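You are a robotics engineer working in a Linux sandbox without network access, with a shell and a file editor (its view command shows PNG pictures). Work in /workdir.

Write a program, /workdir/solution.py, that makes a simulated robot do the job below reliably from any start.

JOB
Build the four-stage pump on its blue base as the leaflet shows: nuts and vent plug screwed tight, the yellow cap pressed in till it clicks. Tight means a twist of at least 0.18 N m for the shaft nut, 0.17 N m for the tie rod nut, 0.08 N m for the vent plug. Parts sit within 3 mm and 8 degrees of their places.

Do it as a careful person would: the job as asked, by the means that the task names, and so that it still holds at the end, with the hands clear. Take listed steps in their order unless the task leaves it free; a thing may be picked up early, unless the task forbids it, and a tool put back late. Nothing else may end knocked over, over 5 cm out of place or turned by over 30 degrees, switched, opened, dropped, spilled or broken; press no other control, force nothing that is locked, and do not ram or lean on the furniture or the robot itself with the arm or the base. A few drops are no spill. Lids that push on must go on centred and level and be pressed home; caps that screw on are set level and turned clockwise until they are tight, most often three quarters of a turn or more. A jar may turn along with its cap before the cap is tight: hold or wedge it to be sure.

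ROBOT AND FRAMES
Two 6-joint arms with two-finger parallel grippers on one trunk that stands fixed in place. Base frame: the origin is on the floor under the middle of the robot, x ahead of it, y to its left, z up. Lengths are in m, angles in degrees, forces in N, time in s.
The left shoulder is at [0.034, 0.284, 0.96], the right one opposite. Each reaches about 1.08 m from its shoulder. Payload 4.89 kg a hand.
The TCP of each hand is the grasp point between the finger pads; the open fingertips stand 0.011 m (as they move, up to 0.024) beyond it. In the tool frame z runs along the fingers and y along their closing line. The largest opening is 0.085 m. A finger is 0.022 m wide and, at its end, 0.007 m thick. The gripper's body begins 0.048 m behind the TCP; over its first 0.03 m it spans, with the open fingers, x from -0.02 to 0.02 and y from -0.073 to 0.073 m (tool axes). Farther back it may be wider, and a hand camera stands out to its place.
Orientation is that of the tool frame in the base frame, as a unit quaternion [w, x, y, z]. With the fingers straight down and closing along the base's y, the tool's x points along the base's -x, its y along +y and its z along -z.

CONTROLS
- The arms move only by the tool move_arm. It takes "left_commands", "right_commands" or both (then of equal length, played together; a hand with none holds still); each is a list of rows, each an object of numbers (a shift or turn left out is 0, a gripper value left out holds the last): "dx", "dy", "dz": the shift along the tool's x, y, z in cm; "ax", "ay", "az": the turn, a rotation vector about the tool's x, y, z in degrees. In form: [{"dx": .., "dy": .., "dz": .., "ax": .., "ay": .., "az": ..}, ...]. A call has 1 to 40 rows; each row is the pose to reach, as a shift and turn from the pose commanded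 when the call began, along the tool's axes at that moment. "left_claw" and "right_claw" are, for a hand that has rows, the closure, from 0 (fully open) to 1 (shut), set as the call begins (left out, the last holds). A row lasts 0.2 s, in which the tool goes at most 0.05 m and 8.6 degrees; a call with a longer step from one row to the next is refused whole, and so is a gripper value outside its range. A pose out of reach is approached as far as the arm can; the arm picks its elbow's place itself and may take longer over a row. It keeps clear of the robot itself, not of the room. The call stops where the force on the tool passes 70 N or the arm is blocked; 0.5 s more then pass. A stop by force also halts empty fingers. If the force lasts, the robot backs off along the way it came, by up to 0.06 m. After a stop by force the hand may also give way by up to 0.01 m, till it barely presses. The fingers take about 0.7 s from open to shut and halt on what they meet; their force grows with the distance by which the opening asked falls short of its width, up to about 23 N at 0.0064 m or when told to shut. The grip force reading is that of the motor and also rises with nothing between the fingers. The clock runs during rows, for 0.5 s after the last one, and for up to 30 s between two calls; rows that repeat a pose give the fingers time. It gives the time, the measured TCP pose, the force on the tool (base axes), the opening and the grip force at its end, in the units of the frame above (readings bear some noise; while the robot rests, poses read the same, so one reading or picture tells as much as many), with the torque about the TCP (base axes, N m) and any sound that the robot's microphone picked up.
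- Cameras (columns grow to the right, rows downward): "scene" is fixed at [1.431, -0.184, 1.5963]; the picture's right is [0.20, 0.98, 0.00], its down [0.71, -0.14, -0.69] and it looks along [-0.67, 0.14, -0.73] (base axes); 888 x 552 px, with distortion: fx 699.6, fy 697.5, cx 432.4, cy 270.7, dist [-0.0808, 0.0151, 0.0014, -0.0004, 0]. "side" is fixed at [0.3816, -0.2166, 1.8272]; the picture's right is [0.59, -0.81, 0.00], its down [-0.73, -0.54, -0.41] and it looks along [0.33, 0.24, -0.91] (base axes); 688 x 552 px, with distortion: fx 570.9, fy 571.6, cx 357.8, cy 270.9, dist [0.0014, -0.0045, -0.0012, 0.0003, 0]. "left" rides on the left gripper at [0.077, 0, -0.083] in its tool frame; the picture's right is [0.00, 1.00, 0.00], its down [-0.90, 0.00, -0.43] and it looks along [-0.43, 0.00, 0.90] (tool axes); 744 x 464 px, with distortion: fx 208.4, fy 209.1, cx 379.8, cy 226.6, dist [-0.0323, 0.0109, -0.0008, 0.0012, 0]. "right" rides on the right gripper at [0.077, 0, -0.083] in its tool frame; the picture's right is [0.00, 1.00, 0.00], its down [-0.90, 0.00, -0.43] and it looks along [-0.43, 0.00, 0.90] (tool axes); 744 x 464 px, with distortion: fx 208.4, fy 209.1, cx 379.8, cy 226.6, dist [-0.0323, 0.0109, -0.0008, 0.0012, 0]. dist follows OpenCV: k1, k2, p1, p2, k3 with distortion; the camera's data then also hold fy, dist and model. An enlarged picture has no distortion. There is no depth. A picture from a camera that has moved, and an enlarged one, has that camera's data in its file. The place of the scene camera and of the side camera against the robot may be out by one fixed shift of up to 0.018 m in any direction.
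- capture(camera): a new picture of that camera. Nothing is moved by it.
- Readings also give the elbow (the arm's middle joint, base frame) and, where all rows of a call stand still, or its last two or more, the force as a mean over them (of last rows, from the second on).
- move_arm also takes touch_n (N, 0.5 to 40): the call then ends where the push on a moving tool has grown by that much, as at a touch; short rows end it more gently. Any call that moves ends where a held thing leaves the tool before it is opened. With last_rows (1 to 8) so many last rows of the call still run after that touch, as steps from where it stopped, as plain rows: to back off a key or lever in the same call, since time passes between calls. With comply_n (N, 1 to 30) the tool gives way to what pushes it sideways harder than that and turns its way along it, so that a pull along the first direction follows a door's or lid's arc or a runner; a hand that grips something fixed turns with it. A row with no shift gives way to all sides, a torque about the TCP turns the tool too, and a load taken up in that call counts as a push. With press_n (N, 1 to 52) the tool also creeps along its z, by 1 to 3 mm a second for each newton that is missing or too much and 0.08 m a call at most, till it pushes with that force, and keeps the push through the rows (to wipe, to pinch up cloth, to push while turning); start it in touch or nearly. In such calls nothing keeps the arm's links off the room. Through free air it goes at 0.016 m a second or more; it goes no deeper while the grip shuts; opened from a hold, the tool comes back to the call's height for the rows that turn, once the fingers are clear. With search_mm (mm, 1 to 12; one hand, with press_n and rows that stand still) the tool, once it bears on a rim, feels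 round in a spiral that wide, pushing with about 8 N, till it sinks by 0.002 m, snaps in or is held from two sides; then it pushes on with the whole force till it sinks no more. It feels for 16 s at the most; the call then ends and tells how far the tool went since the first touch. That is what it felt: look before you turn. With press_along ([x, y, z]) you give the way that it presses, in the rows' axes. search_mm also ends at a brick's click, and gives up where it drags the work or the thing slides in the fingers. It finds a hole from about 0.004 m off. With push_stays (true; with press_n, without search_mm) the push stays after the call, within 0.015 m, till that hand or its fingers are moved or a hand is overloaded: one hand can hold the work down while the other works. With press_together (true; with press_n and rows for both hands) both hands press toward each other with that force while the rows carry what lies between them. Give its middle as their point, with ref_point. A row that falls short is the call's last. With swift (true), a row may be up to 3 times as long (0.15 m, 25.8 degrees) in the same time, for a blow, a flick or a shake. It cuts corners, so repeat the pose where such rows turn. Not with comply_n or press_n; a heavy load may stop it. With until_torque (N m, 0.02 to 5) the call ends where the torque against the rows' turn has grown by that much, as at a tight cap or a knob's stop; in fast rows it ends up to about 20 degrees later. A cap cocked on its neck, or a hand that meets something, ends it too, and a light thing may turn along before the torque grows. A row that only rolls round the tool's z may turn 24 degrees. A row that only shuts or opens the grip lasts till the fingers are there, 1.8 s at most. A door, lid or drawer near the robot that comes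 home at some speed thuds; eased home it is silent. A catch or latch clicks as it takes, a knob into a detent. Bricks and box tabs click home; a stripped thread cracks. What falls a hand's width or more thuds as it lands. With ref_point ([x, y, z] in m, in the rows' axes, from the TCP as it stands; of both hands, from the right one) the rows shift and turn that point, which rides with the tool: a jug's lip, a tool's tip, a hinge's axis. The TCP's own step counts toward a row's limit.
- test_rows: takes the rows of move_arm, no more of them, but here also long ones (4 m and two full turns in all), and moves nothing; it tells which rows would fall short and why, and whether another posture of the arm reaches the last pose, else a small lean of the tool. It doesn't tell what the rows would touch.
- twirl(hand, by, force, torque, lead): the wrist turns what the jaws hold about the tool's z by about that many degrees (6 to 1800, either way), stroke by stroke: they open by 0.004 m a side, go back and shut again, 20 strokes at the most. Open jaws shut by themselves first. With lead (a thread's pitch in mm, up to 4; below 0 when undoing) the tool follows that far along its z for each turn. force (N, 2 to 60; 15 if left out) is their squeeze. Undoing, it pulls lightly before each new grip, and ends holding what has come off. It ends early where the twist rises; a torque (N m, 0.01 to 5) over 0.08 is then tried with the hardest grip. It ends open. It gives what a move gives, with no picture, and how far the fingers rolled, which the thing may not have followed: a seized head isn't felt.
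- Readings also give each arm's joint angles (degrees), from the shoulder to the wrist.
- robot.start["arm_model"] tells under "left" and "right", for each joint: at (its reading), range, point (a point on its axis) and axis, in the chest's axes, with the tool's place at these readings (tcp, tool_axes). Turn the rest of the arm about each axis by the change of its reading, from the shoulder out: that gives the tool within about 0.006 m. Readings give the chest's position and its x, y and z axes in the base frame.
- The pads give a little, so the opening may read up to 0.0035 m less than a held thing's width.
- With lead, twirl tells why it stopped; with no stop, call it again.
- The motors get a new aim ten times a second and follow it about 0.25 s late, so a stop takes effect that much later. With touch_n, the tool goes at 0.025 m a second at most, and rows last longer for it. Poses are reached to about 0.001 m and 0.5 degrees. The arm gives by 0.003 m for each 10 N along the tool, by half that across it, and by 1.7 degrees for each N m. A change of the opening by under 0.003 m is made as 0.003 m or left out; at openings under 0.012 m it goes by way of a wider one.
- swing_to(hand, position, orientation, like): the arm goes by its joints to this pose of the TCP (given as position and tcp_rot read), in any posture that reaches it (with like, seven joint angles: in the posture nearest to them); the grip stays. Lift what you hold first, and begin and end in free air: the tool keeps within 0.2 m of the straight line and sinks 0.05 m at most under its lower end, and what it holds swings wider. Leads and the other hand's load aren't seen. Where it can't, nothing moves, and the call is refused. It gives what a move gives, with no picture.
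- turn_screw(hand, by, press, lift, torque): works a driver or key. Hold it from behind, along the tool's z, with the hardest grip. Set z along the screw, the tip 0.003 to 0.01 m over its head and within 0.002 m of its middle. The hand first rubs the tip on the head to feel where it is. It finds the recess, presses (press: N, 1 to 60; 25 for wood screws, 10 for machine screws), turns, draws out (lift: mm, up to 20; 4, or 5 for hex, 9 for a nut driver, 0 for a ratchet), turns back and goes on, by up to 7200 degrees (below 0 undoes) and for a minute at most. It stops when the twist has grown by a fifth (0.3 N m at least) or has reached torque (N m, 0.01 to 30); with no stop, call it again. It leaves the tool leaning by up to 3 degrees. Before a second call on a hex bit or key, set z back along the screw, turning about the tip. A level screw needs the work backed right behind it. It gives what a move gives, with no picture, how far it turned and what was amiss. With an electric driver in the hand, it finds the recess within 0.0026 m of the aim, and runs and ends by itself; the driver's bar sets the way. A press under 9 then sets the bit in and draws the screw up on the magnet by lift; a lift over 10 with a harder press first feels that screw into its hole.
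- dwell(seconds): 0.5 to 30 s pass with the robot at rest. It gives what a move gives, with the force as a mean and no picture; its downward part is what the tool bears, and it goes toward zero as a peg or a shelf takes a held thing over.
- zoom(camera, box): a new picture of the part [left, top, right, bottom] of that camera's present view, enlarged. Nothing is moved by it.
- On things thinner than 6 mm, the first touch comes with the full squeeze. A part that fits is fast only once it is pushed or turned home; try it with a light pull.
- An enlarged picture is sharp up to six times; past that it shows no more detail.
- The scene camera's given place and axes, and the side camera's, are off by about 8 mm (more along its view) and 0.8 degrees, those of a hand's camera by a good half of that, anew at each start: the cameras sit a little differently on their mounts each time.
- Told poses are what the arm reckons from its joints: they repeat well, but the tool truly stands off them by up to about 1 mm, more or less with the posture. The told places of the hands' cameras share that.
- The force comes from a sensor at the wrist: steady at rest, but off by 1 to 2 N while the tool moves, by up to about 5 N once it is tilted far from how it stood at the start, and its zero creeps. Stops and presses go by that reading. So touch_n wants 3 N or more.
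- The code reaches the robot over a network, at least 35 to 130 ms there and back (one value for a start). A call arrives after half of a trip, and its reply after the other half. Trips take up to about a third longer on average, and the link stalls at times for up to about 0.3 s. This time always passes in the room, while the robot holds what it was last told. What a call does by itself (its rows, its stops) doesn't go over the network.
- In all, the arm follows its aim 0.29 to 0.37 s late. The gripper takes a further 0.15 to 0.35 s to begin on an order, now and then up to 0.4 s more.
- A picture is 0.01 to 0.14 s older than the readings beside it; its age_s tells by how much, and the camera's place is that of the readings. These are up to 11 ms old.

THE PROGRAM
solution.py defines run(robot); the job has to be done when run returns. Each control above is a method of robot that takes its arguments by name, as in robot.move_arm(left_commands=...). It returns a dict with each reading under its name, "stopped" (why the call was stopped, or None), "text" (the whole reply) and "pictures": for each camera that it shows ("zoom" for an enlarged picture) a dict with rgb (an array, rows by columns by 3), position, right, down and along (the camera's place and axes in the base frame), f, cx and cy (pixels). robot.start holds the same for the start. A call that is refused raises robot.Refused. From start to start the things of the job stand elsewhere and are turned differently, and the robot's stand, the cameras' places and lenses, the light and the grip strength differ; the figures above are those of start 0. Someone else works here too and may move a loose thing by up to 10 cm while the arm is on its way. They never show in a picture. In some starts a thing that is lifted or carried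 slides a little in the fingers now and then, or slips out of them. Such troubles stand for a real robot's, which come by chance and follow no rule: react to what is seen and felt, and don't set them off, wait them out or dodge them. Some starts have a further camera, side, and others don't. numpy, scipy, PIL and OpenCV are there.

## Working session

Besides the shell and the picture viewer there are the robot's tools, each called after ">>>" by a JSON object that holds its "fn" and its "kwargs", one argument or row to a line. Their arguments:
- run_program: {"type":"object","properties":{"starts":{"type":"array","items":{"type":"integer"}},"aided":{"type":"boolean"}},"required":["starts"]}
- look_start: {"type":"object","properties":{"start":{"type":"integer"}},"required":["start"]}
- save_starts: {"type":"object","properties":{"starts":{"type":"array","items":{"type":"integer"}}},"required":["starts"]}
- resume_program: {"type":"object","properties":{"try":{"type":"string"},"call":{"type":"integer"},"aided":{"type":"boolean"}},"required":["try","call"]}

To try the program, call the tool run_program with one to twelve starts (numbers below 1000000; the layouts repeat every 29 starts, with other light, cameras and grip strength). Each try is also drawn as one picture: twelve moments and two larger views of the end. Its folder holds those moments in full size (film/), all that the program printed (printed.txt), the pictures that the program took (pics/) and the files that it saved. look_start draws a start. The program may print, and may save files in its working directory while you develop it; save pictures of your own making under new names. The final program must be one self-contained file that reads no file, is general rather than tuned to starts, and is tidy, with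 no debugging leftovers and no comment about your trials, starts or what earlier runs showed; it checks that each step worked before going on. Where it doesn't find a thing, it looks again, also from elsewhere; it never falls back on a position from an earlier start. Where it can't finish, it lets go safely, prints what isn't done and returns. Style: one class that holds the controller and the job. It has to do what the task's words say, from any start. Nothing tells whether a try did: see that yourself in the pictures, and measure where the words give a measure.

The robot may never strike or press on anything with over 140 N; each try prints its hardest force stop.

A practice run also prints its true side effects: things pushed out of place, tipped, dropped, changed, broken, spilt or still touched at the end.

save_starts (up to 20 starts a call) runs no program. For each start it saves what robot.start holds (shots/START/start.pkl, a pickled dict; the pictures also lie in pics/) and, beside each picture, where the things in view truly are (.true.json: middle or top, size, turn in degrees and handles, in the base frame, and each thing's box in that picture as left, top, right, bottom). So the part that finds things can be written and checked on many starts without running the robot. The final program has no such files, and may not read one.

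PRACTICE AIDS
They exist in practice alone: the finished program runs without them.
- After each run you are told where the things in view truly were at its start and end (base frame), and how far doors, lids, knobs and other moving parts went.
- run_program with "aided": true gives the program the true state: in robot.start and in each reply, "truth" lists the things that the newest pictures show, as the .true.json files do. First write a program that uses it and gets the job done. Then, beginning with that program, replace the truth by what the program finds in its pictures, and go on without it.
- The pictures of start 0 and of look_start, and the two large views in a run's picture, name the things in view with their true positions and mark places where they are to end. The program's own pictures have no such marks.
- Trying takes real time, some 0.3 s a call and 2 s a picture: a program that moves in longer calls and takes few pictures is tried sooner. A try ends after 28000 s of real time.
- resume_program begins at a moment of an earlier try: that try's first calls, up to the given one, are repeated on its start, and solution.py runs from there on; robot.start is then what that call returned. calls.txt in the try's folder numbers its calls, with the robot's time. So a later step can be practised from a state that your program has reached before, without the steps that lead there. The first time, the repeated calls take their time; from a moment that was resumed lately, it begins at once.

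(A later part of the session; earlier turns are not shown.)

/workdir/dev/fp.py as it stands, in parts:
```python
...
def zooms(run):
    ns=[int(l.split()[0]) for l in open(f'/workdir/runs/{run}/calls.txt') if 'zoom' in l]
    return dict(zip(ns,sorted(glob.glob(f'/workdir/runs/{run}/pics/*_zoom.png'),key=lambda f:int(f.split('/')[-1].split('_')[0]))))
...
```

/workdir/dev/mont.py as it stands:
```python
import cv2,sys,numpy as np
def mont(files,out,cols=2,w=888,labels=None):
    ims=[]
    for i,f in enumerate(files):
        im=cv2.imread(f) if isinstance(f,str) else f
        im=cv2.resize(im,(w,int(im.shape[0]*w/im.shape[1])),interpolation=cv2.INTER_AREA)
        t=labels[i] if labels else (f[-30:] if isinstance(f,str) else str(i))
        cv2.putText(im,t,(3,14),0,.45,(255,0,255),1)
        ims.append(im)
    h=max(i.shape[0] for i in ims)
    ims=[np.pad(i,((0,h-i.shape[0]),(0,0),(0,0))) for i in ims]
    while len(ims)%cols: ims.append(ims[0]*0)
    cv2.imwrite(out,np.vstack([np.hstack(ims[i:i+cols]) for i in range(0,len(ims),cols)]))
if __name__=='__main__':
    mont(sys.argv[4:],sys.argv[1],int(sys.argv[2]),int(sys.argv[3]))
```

>>> {"fn": "run_program", "kwargs": {
  "starts": [42,44,46,49,50,51,52,53,54,55]
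}}

```text
start 42: the program ran to its end; ended at 1159 s after 530 calls; force stops 0; side effects: none; picture: runs/039_start42/film.png
truly, at the start (base frame, m): stage impeller middle [0.661, 0.238, 0.745], turned 15.0 degrees; stage sleeve middle [0.822, 0.24, 0.745], turned 175.0 degrees; stage chamber middle [0.933, -0.1, 0.752], turned -21.0 degrees; stage impeller middle [0.836, 0.4, 0.745], turned 79.0 degrees; stage sleeve middle [0.804, 0.475, 0.745], turned 100.0 degrees; stage chamber middle [0.66, -0.117, 0.752], turned -153.0 degrees; stage impeller middle [0.725, 0.495, 0.745], turned 157.0 degrees; stage sleeve middle [0.739, 0.153, 0.745], turned 141.0 degrees; stage chamber middle [0.686, -0.017, 0.752], turned -98.0 degrees; stage impeller middle [0.99, 0.496, 0.745], turned 38.0 degrees; stage sleeve middle [0.64, 0.178, 0.745], turned -39.0 degrees; stage chamber middle [0.978, -0.202, 0.752], turned 50.0 degrees; discharge head middle [0.724, -0.336, 0.76], turned 27.0 degrees; shaft nut middle [0.673, 0.361, 0.747], turned -165.0 degrees; tie rod nut middle [0.769, 0.413, 0.747], turned 97.0 degrees; tie rod nut middle [0.816, -0.024, 0.747], turned -127.0 degrees
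truly, at the end (base frame, m): stage impeller middle [0.835, 0.1, 0.809], turned -31.0 degrees; stage sleeve middle [0.835, 0.1, 0.864], turned 122.0 degrees; stage chamber middle [0.836, 0.1, 0.856], turned 40.0 degrees; stage impeller middle [0.835, 0.1, 0.831], turned 28.0 degrees; stage sleeve middle [0.835, 0.1, 0.842], turned 49.0 degrees; stage chamber middle [0.835, 0.1, 0.812], turned 174.0 degrees; stage impeller middle [0.835, 0.1, 0.787], turned 117.0 degrees; stage sleeve middle [0.835, 0.1, 0.798], turned 107.0 degrees; stage chamber middle [0.835, 0.1, 0.79], turned -56.0 degrees; stage impeller middle [0.835, 0.1, 0.853], turned -24.0 degrees; stage sleeve middle [0.835, 0.1, 0.82], turned -75.0 degrees; stage chamber middle [0.835, 0.099, 0.834], turned 110.0 degrees; discharge head middle [0.836, 0.1, 0.886], turned -90.0 degrees; shaft nut middle [0.835, 0.1, 0.877], turned -131.0 degrees; tie rod nut middle [0.835, 0.147, 0.903], turned 107.0 degrees; tie rod nut middle [0.835, 0.053, 0.903], turned 167.0 degrees
chamber: it is no longer where it was

start 44: the program ran to its end; ended at 1356 s after 594 calls; force stops 0; side effects: none; picture: runs/039_start44/film.png
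truly, at the start (base frame, m): stage impeller middle [0.775, -0.089, 0.745], turned -83.0 degrees; stage sleeve middle [0.688, 0.226, 0.745], turned -91.0 degrees; stage chamber middle [0.861, -0.414, 0.752], turned 104.0 degrees; stage impeller middle [0.671, 0.372, 0.745], turned -128.0 degrees; stage sleeve middle [0.962, 0.296, 0.745], turned 112.0 degrees; stage chamber middle [0.696, -0.172, 0.752], turned 100.0 degrees; stage impeller middle [0.96, 0.029, 0.745], turned -115.0 degrees; stage sleeve middle [0.917, 0.326, 0.745], turned -39.0 degrees; stage chamber middle [0.87, -0.115, 0.752], turned -41.0 degrees; stage impeller middle [0.828, 0.235, 0.745], turned 88.0 degrees; stage sleeve middle [0.779, 0.369, 0.745], turned 20.0 degrees; stage chamber middle [0.658, -0.363, 0.752], turned -38.0 degrees; discharge head middle [0.941, -0.302, 0.76], turned 92.0 degrees; shaft nut middle [0.745, 0.202, 0.747], turned 130.0 degrees; tie rod nut middle [0.69, -0.245, 0.747], turned 10.0 degrees; tie rod nut middle [0.812, 0.167, 0.747], turned -128.0 degrees
truly, at the end (base frame, m): stage impeller middle [0.835, 0.05, 0.831], turned -133.0 degrees; stage sleeve middle [0.835, 0.05, 0.842], turned -142.0 degrees; stage chamber middle [0.835, 0.05, 0.812], turned 155.0 degrees; stage impeller middle [0.835, 0.05, 0.809], turned -167.0 degrees; stage sleeve middle [0.835, 0.05, 0.864], turned 43.0 degrees; stage chamber middle [0.835, 0.05, 0.79], turned 58.0 degrees; stage impeller middle [0.835, 0.05, 0.853], turned -159.0 degrees; stage sleeve middle [0.835, 0.05, 0.82], turned 1.0 degrees; stage chamber middle [0.835, 0.05, 0.856], turned -71.0 degrees; stage impeller middle [0.835, 0.05, 0.787], turned 47.0 degrees; stage sleeve middle [0.835, 0.05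, 0.798], turned -25.0 degrees; stage chamber middle [0.835, 0.05, 0.834], turned 12.0 degrees; discharge head middle [0.836, 0.05, 0.886], turned -90.0 degrees; shaft nut middle [0.835, 0.05, 0.877], turned 71.0 degrees; tie rod nut middle [0.835, 0.003, 0.903], turned -53.0 degrees; tie rod nut middle [0.835, 0.097, 0.903], turned -105.0 degrees
sleeve: it slipped out of the fingers
impeller: it slipped out of the fingers
chamber: it slipped out of the fingers
shaft nut: it slipped out of the fingers

start 46: the program ran to its end; ended at 1138 s after 514 calls; force stops 0; side effects: none; picture: runs/039_start46/film.png
truly, at the start (base frame, m): stage impeller middle [0.79, 0.253, 0.745], turned 155.0 degrees; stage sleeve middle [0.949, 0.298, 0.745], turned 163.0 degrees; stage chamber middle [0.713, -0.099, 0.752], turned -114.0 degrees; stage impeller middle [0.784, 0.172, 0.745], turned 73.0 degrees; stage sleeve middle [0.922, 0.113, 0.745], turned 67.0 degrees; stage chamber middle [0.636, -0.317, 0.752], turned 15.0 degrees; stage impeller middle [1.04, 0.421, 0.745], turned 31.0 degrees; stage sleeve middle [0.824, 0.333, 0.745], turned -1.0 degrees; stage chamber middle [0.679, 0.156, 0.752], turned -144.0 degrees; stage impeller middle [0.895, 0.202, 0.745], turned 180.0 degrees; stage sleeve middle [0.883, 0.271, 0.745], turned -139.0 degrees; stage chamber middle [0.782, -0.426, 0.752], turned 57.0 degrees; discharge head middle [0.937, -0.326, 0.76], turned -39.0 degrees; shaft nut middle [0.681, 0.306, 0.747], turned -117.0 degrees; tie rod nut middle [0.872, -0.134, 0.747], turned 52.0 degrees; tie rod nut middle [0.832, -0.088, 0.747], turned -130.0 degrees
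truly, at the end (base frame, m): stage impeller middle [0.835, 0.05, 0.787], turned 113.0 degrees; stage sleeve middle [0.835, 0.049, 0.82], turned 121.0 degrees; stage chamber middle [0.835, 0.05, 0.79], turned -155.0 degrees; stage impeller middle [0.835, 0.049, 0.809], turned 115.0 degrees; stage sleeve middle [0.835, 0.05, 0.864], turned 32.0 degrees; stage chamber middle [0.836, 0.05, 0.834], turned 66.0 degrees; stage impeller middle [0.835, 0.05, 0.853], turned -62.0 degrees; stage sleeve middle [0.835, 0.05, 0.842], turned 46.0 degrees; stage chamber middle [0.835, 0.05, 0.812], turned -103.0 degrees; stage impeller middle [0.835, 0.05, 0.831], turned -129.0 degrees; stage sleeve middle [0.835, 0.049, 0.798], turned 169.0 degrees; stage chamber middle [0.836, 0.05, 0.856], turned 107.0 degrees; discharge head middle [0.836, 0.049, 0.886], turned -90.0 degrees; shaft nut middle [0.835, 0.05, 0.877], turned 178.0 degrees; tie rod nut middle [0.835, 0.003, 0.903], turned -6.0 degrees; tie rod nut middle [0.835, 0.097, 0.903], turned -112.0 degrees
impeller: it slipped out of the fingers

start 49: the program ran to its end; ended at 1062 s after 498 calls; force stops 0; side effects: none; picture: runs/039_start49/film.png
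truly, at the start (base frame, m): stage impeller middle [0.932, 0.395, 0.745], turned -92.0 degrees; stage sleeve middle [0.754, 0.152, 0.745], turned -83.0 degrees; stage chamber middle [0.829, -0.171, 0.752], turned -171.0 degrees; stage impeller middle [0.755, 0.275, 0.745], turned -106.0 degrees; stage sleeve middle [0.659, 0.143, 0.745], turned -80.0 degrees; stage chamber middle [0.688, 0.067, 0.752], turned 30.0 degrees; stage impeller middle [1.001, 0.342, 0.745], turned -4.0 degrees; stage sleeve middle [0.72, 0.176, 0.745], turned -175.0 degrees; stage chamber middle [0.68, -0.246, 0.752], turned -28.0 degrees; stage impeller middle [0.703, 0.378, 0.745], turned 163.0 degrees; stage sleeve middle [0.991, 0.529, 0.745], turned -46.0 degrees; stage chamber middle [0.928, -0.332, 0.752], turned -160.0 degrees; discharge head middle [0.902, -0.037, 0.76], turned 8.0 degrees; shaft nut middle [0.815, 0.49, 0.747], turned 46.0 degrees; tie rod nut middle [0.9, 0.331, 0.747], turned -98.0 degrees; tie rod nut middle [0.709, -0.163, 0.747], turned -109.0 degrees
truly, at the end (base frame, m): stage impeller middle [0.835, 0.1, 0.809], turned -133.0 degrees; stage sleeve middle [0.835, 0.099, 0.82], turned -124.0 degrees; stage chamber middle [0.835, 0.1, 0.834], turned -111.0 degrees; stage impeller middle [0.835, 0.1, 0.787], turned -140.0 degrees; stage sleeve middle [0.835, 0.1, 0.798], turned -32.0 degrees; stage chamber middle [0.835, 0.1, 0.79], turned 69.0 degrees; stage impeller middle [0.835, 0.1, 0.853], turned 55.0 degrees; stage sleeve middle [0.835, 0.1, 0.842], turned 133.0 degrees; stage chamber middle [0.835, 0.1, 0.812], turned 11.0 degrees; stage impeller middle [0.835, 0.1, 0.831], turned 112.0 degrees; stage sleeve middle [0.835, 0.1, 0.864],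 turned -97.0 degrees; stage chamber middle [0.835, 0.1, 0.856], turned -100.0 degrees; discharge head middle [0.835, 0.099, 0.886], turned -90.0 degrees; shaft nut middle [0.835, 0.1, 0.877], turned -19.0 degrees; tie rod nut middle [0.835, 0.053, 0.903], turned -162.0 degrees; tie rod nut middle [0.835, 0.147, 0.903], turned -81.0 degrees

start 50: the program ran to its end; ended at 1070 s after 523 calls; force stops 0; side effects: none; picture: runs/039_start50/film.png
truly, at the start (base frame, m): stage impeller middle [0.732, 0.355, 0.745], turned 6.0 degrees; stage sleeve middle [0.715, 0.176, 0.745], turned -77.0 degrees; stage chamber middle [0.902, -0.345, 0.752], turned 101.0 degrees; stage impeller middle [1.053, 0.525, 0.745], turned 9.0 degrees; stage sleeve middle [0.949, 0.134, 0.745], turned -173.0 degrees; stage chamber middle [0.934, -0.183, 0.752], turned 141.0 degrees; stage impeller middle [0.799, 0.569, 0.745], turned 87.0 degrees; stage sleeve middle [0.965, 0.358, 0.745], turned -32.0 degrees; stage chamber middle [0.939, 0.221, 0.752], turned 14.0 degrees; stage impeller middle [0.858, 0.321, 0.745], turned -11.0 degrees; stage sleeve middle [0.827, 0.5, 0.745], turned -52.0 degrees; stage chamber middle [0.709, -0.316, 0.752], turned 144.0 degrees; discharge head middle [0.686, -0.014, 0.76], turned 1.0 degrees; shaft nut middle [0.892, 0.386, 0.747], turned 127.0 degrees; tie rod nut middle [0.818, 0.0, 0.747], turned -117.0 degrees; tie rod nut middle [0.669, -0.09, 0.747], turned -132.0 degrees
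truly, at the end (base frame, m): stage impeller middle [0.835, 0.149, 0.787], turned -31.0 degrees; stage sleeve middle [0.835, 0.15, 0.798], turned -41.0 degrees; stage chamber middle [0.835, 0.149, 0.834], turned 151.0 degrees; stage impeller middle [0.835, 0.15, 0.853], turned 105.0 degrees; stage sleeve middle [0.835, 0.149, 0.864], turned 176.0 degrees; stage chamber middle [0.835, 0.15, 0.856], turned -159.0 degrees; stage impeller middle [0.835, 0.149, 0.831], turned 136.0 degrees; stage sleeve middle [0.835, 0.149, 0.82], turned -73.0 degrees; stage chamber middle [0.835, 0.15, 0.79], turned 65.0 degrees; stage impeller middle [0.835, 0.15, 0.809], turned 28.0 degrees; stage sleeve middle [0.835, 0.15, 0.842], turned -103.0 degrees; stage chamber middle [0.836, 0.15, 0.812], turned -96.0 degrees; discharge head middle [0.835, 0.15, 0.886], turned -91.0 degrees; shaft nut middle [0.835, 0.15, 0.877], turned 163.0 degrees; tie rod nut middle [0.835, 0.103, 0.903], turned -173.0 degrees; tie rod nut middle [0.835, 0.197, 0.903], turned -131.0 degrees

start 51: the program ran to its end; ended at 1121 s after 515 calls; force stops 0; side effects: none; picture: runs/039_start51/film.png
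truly, at the start (base frame, m): stage impeller middle [0.722, 0.407, 0.745], turned 120.0 degrees; stage sleeve middle [0.757, 0.183, 0.745], turned 9.0 degrees; stage chamber middle [0.742, -0.219, 0.752], turned -129.0 degrees; stage impeller middle [0.951, 0.063, 0.745], turned 1.0 degrees; stage sleeve middle [0.818, 0.213, 0.745], turned 165.0 degrees; stage chamber middle [0.908, -0.334, 0.752], turned 9.0 degrees; stage impeller middle [0.856, 0.306, 0.745], turned 140.0 degrees; stage sleeve middle [0.629, 0.238, 0.745], turned -95.0 degrees; stage chamber middle [0.916, 0.185, 0.752], turned 1.0 degrees; stage impeller middle [0.822, 0.453, 0.745], turned 68.0 degrees; stage sleeve middle [0.794, 0.324, 0.745], turned 82.0 degrees; stage chamber middle [0.7, -0.388, 0.752], turned 138.0 degrees; discharge head middle [0.897, -0.131, 0.76], turned -88.0 degrees; shaft nut middle [0.922, 0.261, 0.747], turned -156.0 degrees; tie rod nut middle [0.723, 0.074, 0.747], turned -172.0 degrees; tie rod nut middle [0.637, -0.131, 0.747], turned 29.0 degrees
truly, at the end (base frame, m): stage impeller middle [0.835, 0.05, 0.787], turned 17.0 degrees; stage sleeve middle [0.835, 0.05, 0.798], turned -27.0 degrees; stage chamber middle [0.836, 0.05, 0.812], turned -80.0 degrees; stage impeller middle [0.835, 0.05, 0.853], turned -29.0 degrees; stage sleeve middle [0.835, 0.05, 0.82], turned -155.0 degrees; stage chamber middle [0.835, 0.05, 0.856], turned 59.0 degrees; stage impeller middle [0.835, 0.05, 0.809], turned -178.0 degrees; stage sleeve middle [0.835, 0.05, 0.842], turned -46.0 degrees; stage chamber middle [0.835, 0.05, 0.79], turned 43.0 degrees; stage impeller middle [0.835, 0.049, 0.831], turned 118.0 degrees; stage sleeve middle [0.835, 0.05, 0.864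], turned 131.0 degrees; stage chamber middle [0.835, 0.049, 0.834], turned -172.0 degrees; discharge head middle [0.835, 0.05, 0.886], turned -90.0 degrees; shaft nut middle [0.835, 0.05, 0.877], turned -145.0 degrees; tie rod nut middle [0.835, 0.003, 0.903], turned 130.0 degrees; tie rod nut middle [0.835, 0.097, 0.903], turned 42.0 degrees
impeller: it slipped out of the fingers

start 52: the program ran to its end; ended at 1181 s after 550 calls; force stops 0; side effects: none; picture: runs/039_start52/film.png
truly, at the start (base frame, m): stage impeller middle [0.653, 0.312, 0.745], turned -141.0 degrees; stage sleeve middle [0.961, -0.088, 0.745], turned 176.0 degrees; stage chamber middle [0.688, -0.058, 0.752], turned 109.0 degrees; stage impeller middle [0.834, 0.262, 0.745], turned -95.0 degrees; stage sleeve middle [0.93, 0.052, 0.745], turned -24.0 degrees; stage chamber middle [0.667, -0.245, 0.752], turned 116.0 degrees; stage impeller middle [0.832, 0.39, 0.745], turned -151.0 degrees; stage sleeve middle [0.979, 0.24, 0.745], turned -87.0 degrees; stage chamber middle [0.764, -0.173, 0.752], turned 11.0 degrees; stage impeller middle [0.7, 0.147, 0.745], turned -12.0 degrees; stage sleeve middle [1.014, 0.299, 0.745], turned -163.0 degrees; stage chamber middle [0.891, -0.144, 0.752], turned 4.0 degrees; discharge head middle [0.916, -0.367, 0.76], turned 92.0 degrees; shaft nut middle [0.754, 0.236, 0.747], turned -63.0 degrees; tie rod nut middle [0.689, 0.02, 0.747], turned -30.0 degrees; tie rod nut middle [0.88, 0.142, 0.747], turned 174.0 degrees
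truly, at the end (base frame, m): stage impeller middle [0.835, 0.0, 0.809], turned -105.0 degrees; stage sleeve middle [0.835, -0.001, 0.864], turned -127.0 degrees; stage chamber middle [0.835, -0.001, 0.79], turned 146.0 degrees; stage impeller middle [0.835, -0.001, 0.831], turned -47.0 degrees; stage sleeve middle [0.835, 0.0, 0.798], turned -46.0 degrees; stage chamber middle [0.835, -0.001, 0.812], turned 157.0 degrees; stage impeller middle [0.835, -0.001, 0.853], turned -103.0 degrees; stage sleeve middle [0.835, -0.001, 0.82], turned -128.0 degrees; stage chamber middle [0.834, -0.001, 0.834], turned 61.0 degrees; stage impeller middle [0.835, -0.001, 0.787], turned 31.0 degrees; stage sleeve middle [0.835, -0.001, 0.842], turned 100.0 degrees; stage chamber middle [0.835, -0.001, 0.856], turned 54.0 degrees; discharge head middle [0.835, -0.001, 0.886], turned -90.0 degrees; shaft nut middle [0.835, 0.0, 0.877], turned -148.0 degrees; tie rod nut middle [0.835, 0.047, 0.903], turned -26.0 degrees; tie rod nut middle [0.835, -0.047, 0.903], turned 109.0 degrees
sleeve: it slipped out of the fingers
tie rod nut: it slipped out of the fingers

start 53: the program ran to its end; ended at 1041 s after 499 calls; force stops 0; side effects: none; picture: runs/039_start53/film.png
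truly, at the start (base frame, m): stage impeller middle [0.877, 0.22, 0.745], turned -89.0 degrees; stage sleeve middle [0.899, 0.313, 0.745], turned 153.0 degrees; stage chamber middle [0.666, -0.124, 0.752], turned -88.0 degrees; stage impeller middle [0.727, 0.431, 0.745], turned -151.0 degrees; stage sleeve middle [0.827, 0.115, 0.745], turned -180.0 degrees; stage chamber middle [0.926, -0.319, 0.752], turned -35.0 degrees; stage impeller middle [0.661, 0.198, 0.745], turned -87.0 degrees; stage sleeve middle [0.712, 0.036, 0.745], turned 159.0 degrees; stage chamber middle [0.785, -0.132, 0.752], turned -105.0 degrees; stage impeller middle [0.673, -0.048, 0.745], turned -87.0 degrees; stage sleeve middle [0.783, 0.31, 0.745], turned 167.0 degrees; stage chamber middle [0.697, -0.444, 0.752], turned -142.0 degrees; discharge head middle [0.754, -0.252, 0.76], turned 33.0 degrees; shaft nut middle [0.762, 0.111, 0.747], turned 33.0 degrees; tie rod nut middle [0.944, 0.133, 0.747], turned -91.0 degrees; tie rod nut middle [0.914, -0.135, 0.747], turned -149.0 degrees
truly, at the end (base frame, m): stage impeller middle [0.834, 0.0, 0.831], turned -140.0 degrees; stage sleeve middle [0.835, 0.0, 0.798], turned -171.0 degrees; stage chamber middle [0.835, 0.0, 0.79], turned -47.0 degrees; stage impeller middle [0.835, 0.0, 0.787], turned 175.0 degrees; stage sleeve middle [0.835, 0.0, 0.82], turned 159.0 degrees; stage chamber middle [0.835, 0.0, 0.856], turned -85.0 degrees; stage impeller middle [0.835, 0.0, 0.809], turned -127.0 degrees; stage sleeve middle [0.835, 0.0, 0.842], turned 108.0 degrees; stage chamber middle [0.835, 0.0, 0.812], turned -146.0 degrees; stage impeller middle [0.834, 0.0, 0.853], turned -139.0 degrees; stage sleeve middle [0.834, 0.0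, 0.864], turned 115.0 degrees; stage chamber middle [0.835, 0.0, 0.834], turned 168.0 degrees; discharge head middle [0.835, 0.001, 0.886], turned -90.0 degrees; shaft nut middle [0.835, 0.0, 0.877], turned -48.0 degrees; tie rod nut middle [0.835, -0.047, 0.903], turned -168.0 degrees; tie rod nut middle [0.835, 0.047, 0.903], turned -139.0 degrees

start 54: the program ran to its end; ended at 1085 s after 499 calls; force stops 0; side effects: none; picture: runs/039_start54/film.png
truly, at the start (base frame, m): stage impeller middle [0.72, 0.219, 0.745], turned 9.0 degrees; stage sleeve middle [0.851, 0.216, 0.745], turned -125.0 degrees; stage chamber middle [0.823, -0.151, 0.752], turned -118.0 degrees; stage impeller middle [0.915, 0.15, 0.745], turned -151.0 degrees; stage sleeve middle [0.799, 0.019, 0.745], turned 35.0 degrees; stage chamber middle [0.708, -0.369, 0.752], turned -81.0 degrees; stage impeller middle [0.729, 0.086, 0.745], turned -150.0 degrees; stage sleeve middle [0.803, 0.336, 0.745], turned -156.0 degrees; stage chamber middle [0.955, -0.316, 0.752], turned -126.0 degrees; stage impeller middle [0.82, 0.159, 0.745], turned -6.0 degrees; stage sleeve middle [0.81, 0.263, 0.745], turned -151.0 degrees; stage chamber middle [0.768, -0.271, 0.752], turned -127.0 degrees; discharge head middle [0.704, -0.146, 0.76], turned -126.0 degrees; shaft nut middle [0.726, 0.381, 0.747], turned -36.0 degrees; tie rod nut middle [0.745, 0.025, 0.747], turned 171.0 degrees; tie rod nut middle [0.794, 0.067, 0.747], turned 122.0 degrees
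truly, at the end (base frame, m): stage impeller middle [0.885, 0.0, 0.787], turned 65.0 degrees; stage sleeve middle [0.885, 0.0, 0.842], turned 172.0 degrees; stage chamber middle [0.885, 0.0, 0.812], turned -160.0 degrees; stage impeller middle [0.885, 0.0, 0.853], turned 145.0 degrees; stage sleeve middle [0.885, 0.0, 0.798], turned 92.0 degrees; stage chamber middle [0.885, 0.001, 0.79], turned -22.0 degrees; stage impeller middle [0.885, 0.0, 0.809], turned -95.0 degrees; stage sleeve middle [0.885, 0.0, 0.82], turned 141.0 degrees; stage chamber middle [0.885, -0.001, 0.834], turned -66.0 degrees; stage impeller middle [0.885, 0.0, 0.831], turned -69.0 degrees; stage sleeve middle [0.885, 0.0, 0.864], turned 145.0 degrees; stage chamber middle [0.885, -0.001, 0.856], turned -66.0 degrees; discharge head middle [0.885, 0.0, 0.886], turned -90.0 degrees; shaft nut middle [0.885, 0.0, 0.877], turned -73.0 degrees; tie rod nut middle [0.885, -0.047, 0.903], turned 104.0 degrees; tie rod nut middle [0.885, 0.047, 0.903], turned 148.0 degrees

start 55: the program ran to its end; ended at 1079 s after 502 calls; force stops 0; side effects: none; picture: runs/039_start55/film.png
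truly, at the start (base frame, m): stage impeller middle [0.832, 0.633, 0.745], turned 141.0 degrees; stage sleeve middle [0.728, 0.218, 0.745], turned -115.0 degrees; stage chamber middle [0.697, 0.144, 0.752], turned -41.0 degrees; stage impeller middle [0.966, 0.427, 0.745], turned 65.0 degrees; stage sleeve middle [0.873, 0.296, 0.745], turned 141.0 degrees; stage chamber middle [0.802, 0.015, 0.752], turned -128.0 degrees; stage impeller middle [0.761, 0.429, 0.745], turned -45.0 degrees; stage sleeve middle [0.952, 0.155, 0.745], turned -93.0 degrees; stage chamber middle [0.65, -0.211, 0.752], turned 173.0 degrees; stage impeller middle [0.849, 0.468, 0.745], turned 118.0 degrees; stage sleeve middle [0.708, 0.286, 0.745], turned -11.0 degrees; stage chamber middle [0.908, -0.021, 0.752], turned -101.0 degrees; discharge head middle [0.812, -0.299, 0.76], turned -142.0 degrees; shaft nut middle [1.048, 0.497, 0.747], turned 24.0 degrees; tie rod nut middle [0.622, 0.159, 0.747], turned 103.0 degrees; tie rod nut middle [0.716, 0.005, 0.747], turned 101.0 degrees
truly, at the end (base frame, m): stage impeller middle [0.835, 0.15, 0.853], turned 88.0 degrees; stage sleeve middle [0.835, 0.15, 0.842], turned -168.0 degrees; stage chamber middle [0.835, 0.15, 0.79], turned -79.0 degrees; stage impeller middle [0.835, 0.15, 0.831], turned 12.0 degrees; stage sleeve middle [0.835, 0.15, 0.798], turned 107.0 degrees; stage chamber middle [0.835, 0.15, 0.834], turned -178.0 degrees; stage impeller middle [0.835, 0.15, 0.787], turned -84.0 degrees; stage sleeve middle [0.835, 0.15, 0.864], turned -118.0 degrees; stage chamber middle [0.835, 0.15, 0.812], turned 134.0 degrees; stage impeller middle [0.835, 0.15, 0.809], turned 79.0 degrees; stage sleeve middle [0.835,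 0.15, 0.82], turned -53.0 degrees; stage chamber middle [0.835, 0.149, 0.856], turned -140.0 degrees; discharge head middle [0.836, 0.15, 0.886], turned -90.0 degrees; shaft nut middle [0.835, 0.15, 0.877], turned -42.0 degrees; tie rod nut middle [0.835, 0.197, 0.903], turned 123.0 degrees; tie rod nut middle [0.835, 0.103, 0.903], turned 44.0 degrees
```

```bash
cd /workdir && cmp solution.py dev/final_b.py && cat dev/fp.py dev/fv.py dev/tq.py; ls runs/039_start42 runs/039_start42/pics | head -30; tail -12 runs/039_start42/calls.txt | cut -c1-300
```

```text
"""fp.py run cols width call... : montage of a final run's zooms by call number"""
import sys,glob,json
sys.path.insert(0,'/workdir/dev')
from mont import mont
def zooms(run):
    ns=[int(l.split()[0]) for l in open(f'/workdir/runs/{run}/calls.txt') if 'zoom' in l]
    return dict(zip(ns,sorted(glob.glob(f'/workdir/runs/{run}/pics/*_zoom.png'),key=lambda f:int(f.split('/')[-1].split('_')[0]))))
if __name__=='__main__':
    Z=zooms(sys.argv[1]);ns=[min(n for n in Z if n>=int(a)) for a in sys.argv[4:]]
    mont([Z[n] for n in ns],'/tmp/m.png',int(sys.argv[2]),int(sys.argv[3]),[str(n) for n in ns])
"""views of a run without harness"""
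from pv import *
from fp import zooms
CAM=pose((77,0,-83),(0,-25.5,0))@pose(turn=(0,0,90))
def fview(f,mount,gap=85):
    j=json.load(open(f[:-3]+'json'));v=View(dict(j,rgb=cv2.imread(f)[...,::-1]),mount,None,gap);v.tool=v.told@inv(CAM);v.file=f;return v
def fbuilder(run):
    class R: start=pickle.load(open('/workdir/shots/0/start.pkl','rb'))
    b=PumpBuilder(R);Z=zooms(run);N=sorted(Z)
    for h,wide,near,bs in (('left',N[:6],N[20:23],N[23:26]),('right',N[6:12],N[13:16],N[16:19])):
        b.hand=h;W=[fview(Z[n],b.mounts[h],17) for n in wide];b.calibrate(W);b.calibrate(W+[fview(Z[n],b.mounts[h]) for n in near])
        vs=[fview(Z[n],b.mounts[h]) for n in bs];b.bases[h],s=fit_edges(vs,partial(base_edges,[]),upright((*vs[1].tool[:2,3],740)),(14,14,0,0,0,7));print(h,P6(b.mounts[h]),P6(b.bases[h]),round(s,2))
    return b,Z
def over(v,kind,M,name):
    im=draw({'file':v.file},v,apply(M,kind.edges(apply(inv(M),v.eye))[:,:3]));cv2.imwrite(f'/tmp/{name}.png',im);return f'/tmp/{name}.png'
import sys,re,glob
for d in sorted(glob.glob(f'/workdir/runs/{sys.argv[1]}_*')):
    print('==',d[-12:]);out='';prev=None
    for l in open(d+'/log.txt'):
        if l.startswith('STEP') and out: print(out);out=''
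        if l.startswith('STEP'): name=l.split()[1]
        m=re.search(r'(?:until_torque=([\d.]+))? \[([^]]*)\] F\[[^]]*\] T(\S+)',l)
        if not m: continue
        c=[float(x) for x in m[2].split(',')]
        if 'straddle' in l and 'touch' in l and out and not out.endswith('|'): out+=' |'
        if m[1]:
            if not out: out=name+f' lean{abs(c[4]):.0f}:'
            if 'stopped' in l: out+=f' {m[1]}*{(prev[3]-c[3]+5)%360-5:.0f}'
            elif float(m[1])>0.17: out+=f' {m[1]}~({m[3]})'
            else: out+='.'
        prev=c
    print(out) if out else 0
runs/039_start42:
calls.txt
film
film.png
pics
printed.txt
solution.py

runs/039_start42/pics:
000_left.json
000_left.png
000_right.json
000_right.png
000_scene.json
000_scene.png
000_side.json
000_side.png
005_zoom.json
005_zoom.png
008_zoom.json
008_zoom.png
010_zoom.json
010_zoom.png
013_zoom.json
013_zoom.png
015_zoom.json
015_zoom.png
018_zoom.json
018_zoom.png
024_zoom.json
519 1139.7 s move_arm
520 1141.4 s move_arm
521 1142.7 s move_arm
522 1142.8 s zoom
523 1144.6 s move_arm
524 1146.1 s move_arm
525 1147.6 s move_arm
526 1149.5 s move_arm
527 1150.6 s move_arm
528 1152.1 s move_arm
529 1152.1 s zoom
530 1158.5 s move_arm
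```

```bash
cd /workdir/dev && cat > ends.py <<'EOF'
"""last zoom of each start of a final run"""
import sys,glob
from fp import zooms,mont
rs=[d.split('/')[-1] for d in sorted(glob.glob(f'/workdir/runs/{sys.argv[1]}_*'))]
mont([list(zooms(r).values())[-1] for r in rs],'/tmp/m.png',4,480,rs)
EOF
python3 ends.py 039; ls ../runs/039_start42/film
```

```text
00_0s.png
01_42s.png
02_80s.png
03_128s.png
04_202s.png
05_292s.png
06_360s.png
07_510s.png
08_711s.png
09_925s.png
10_1033s.png
11_1159s.png
```

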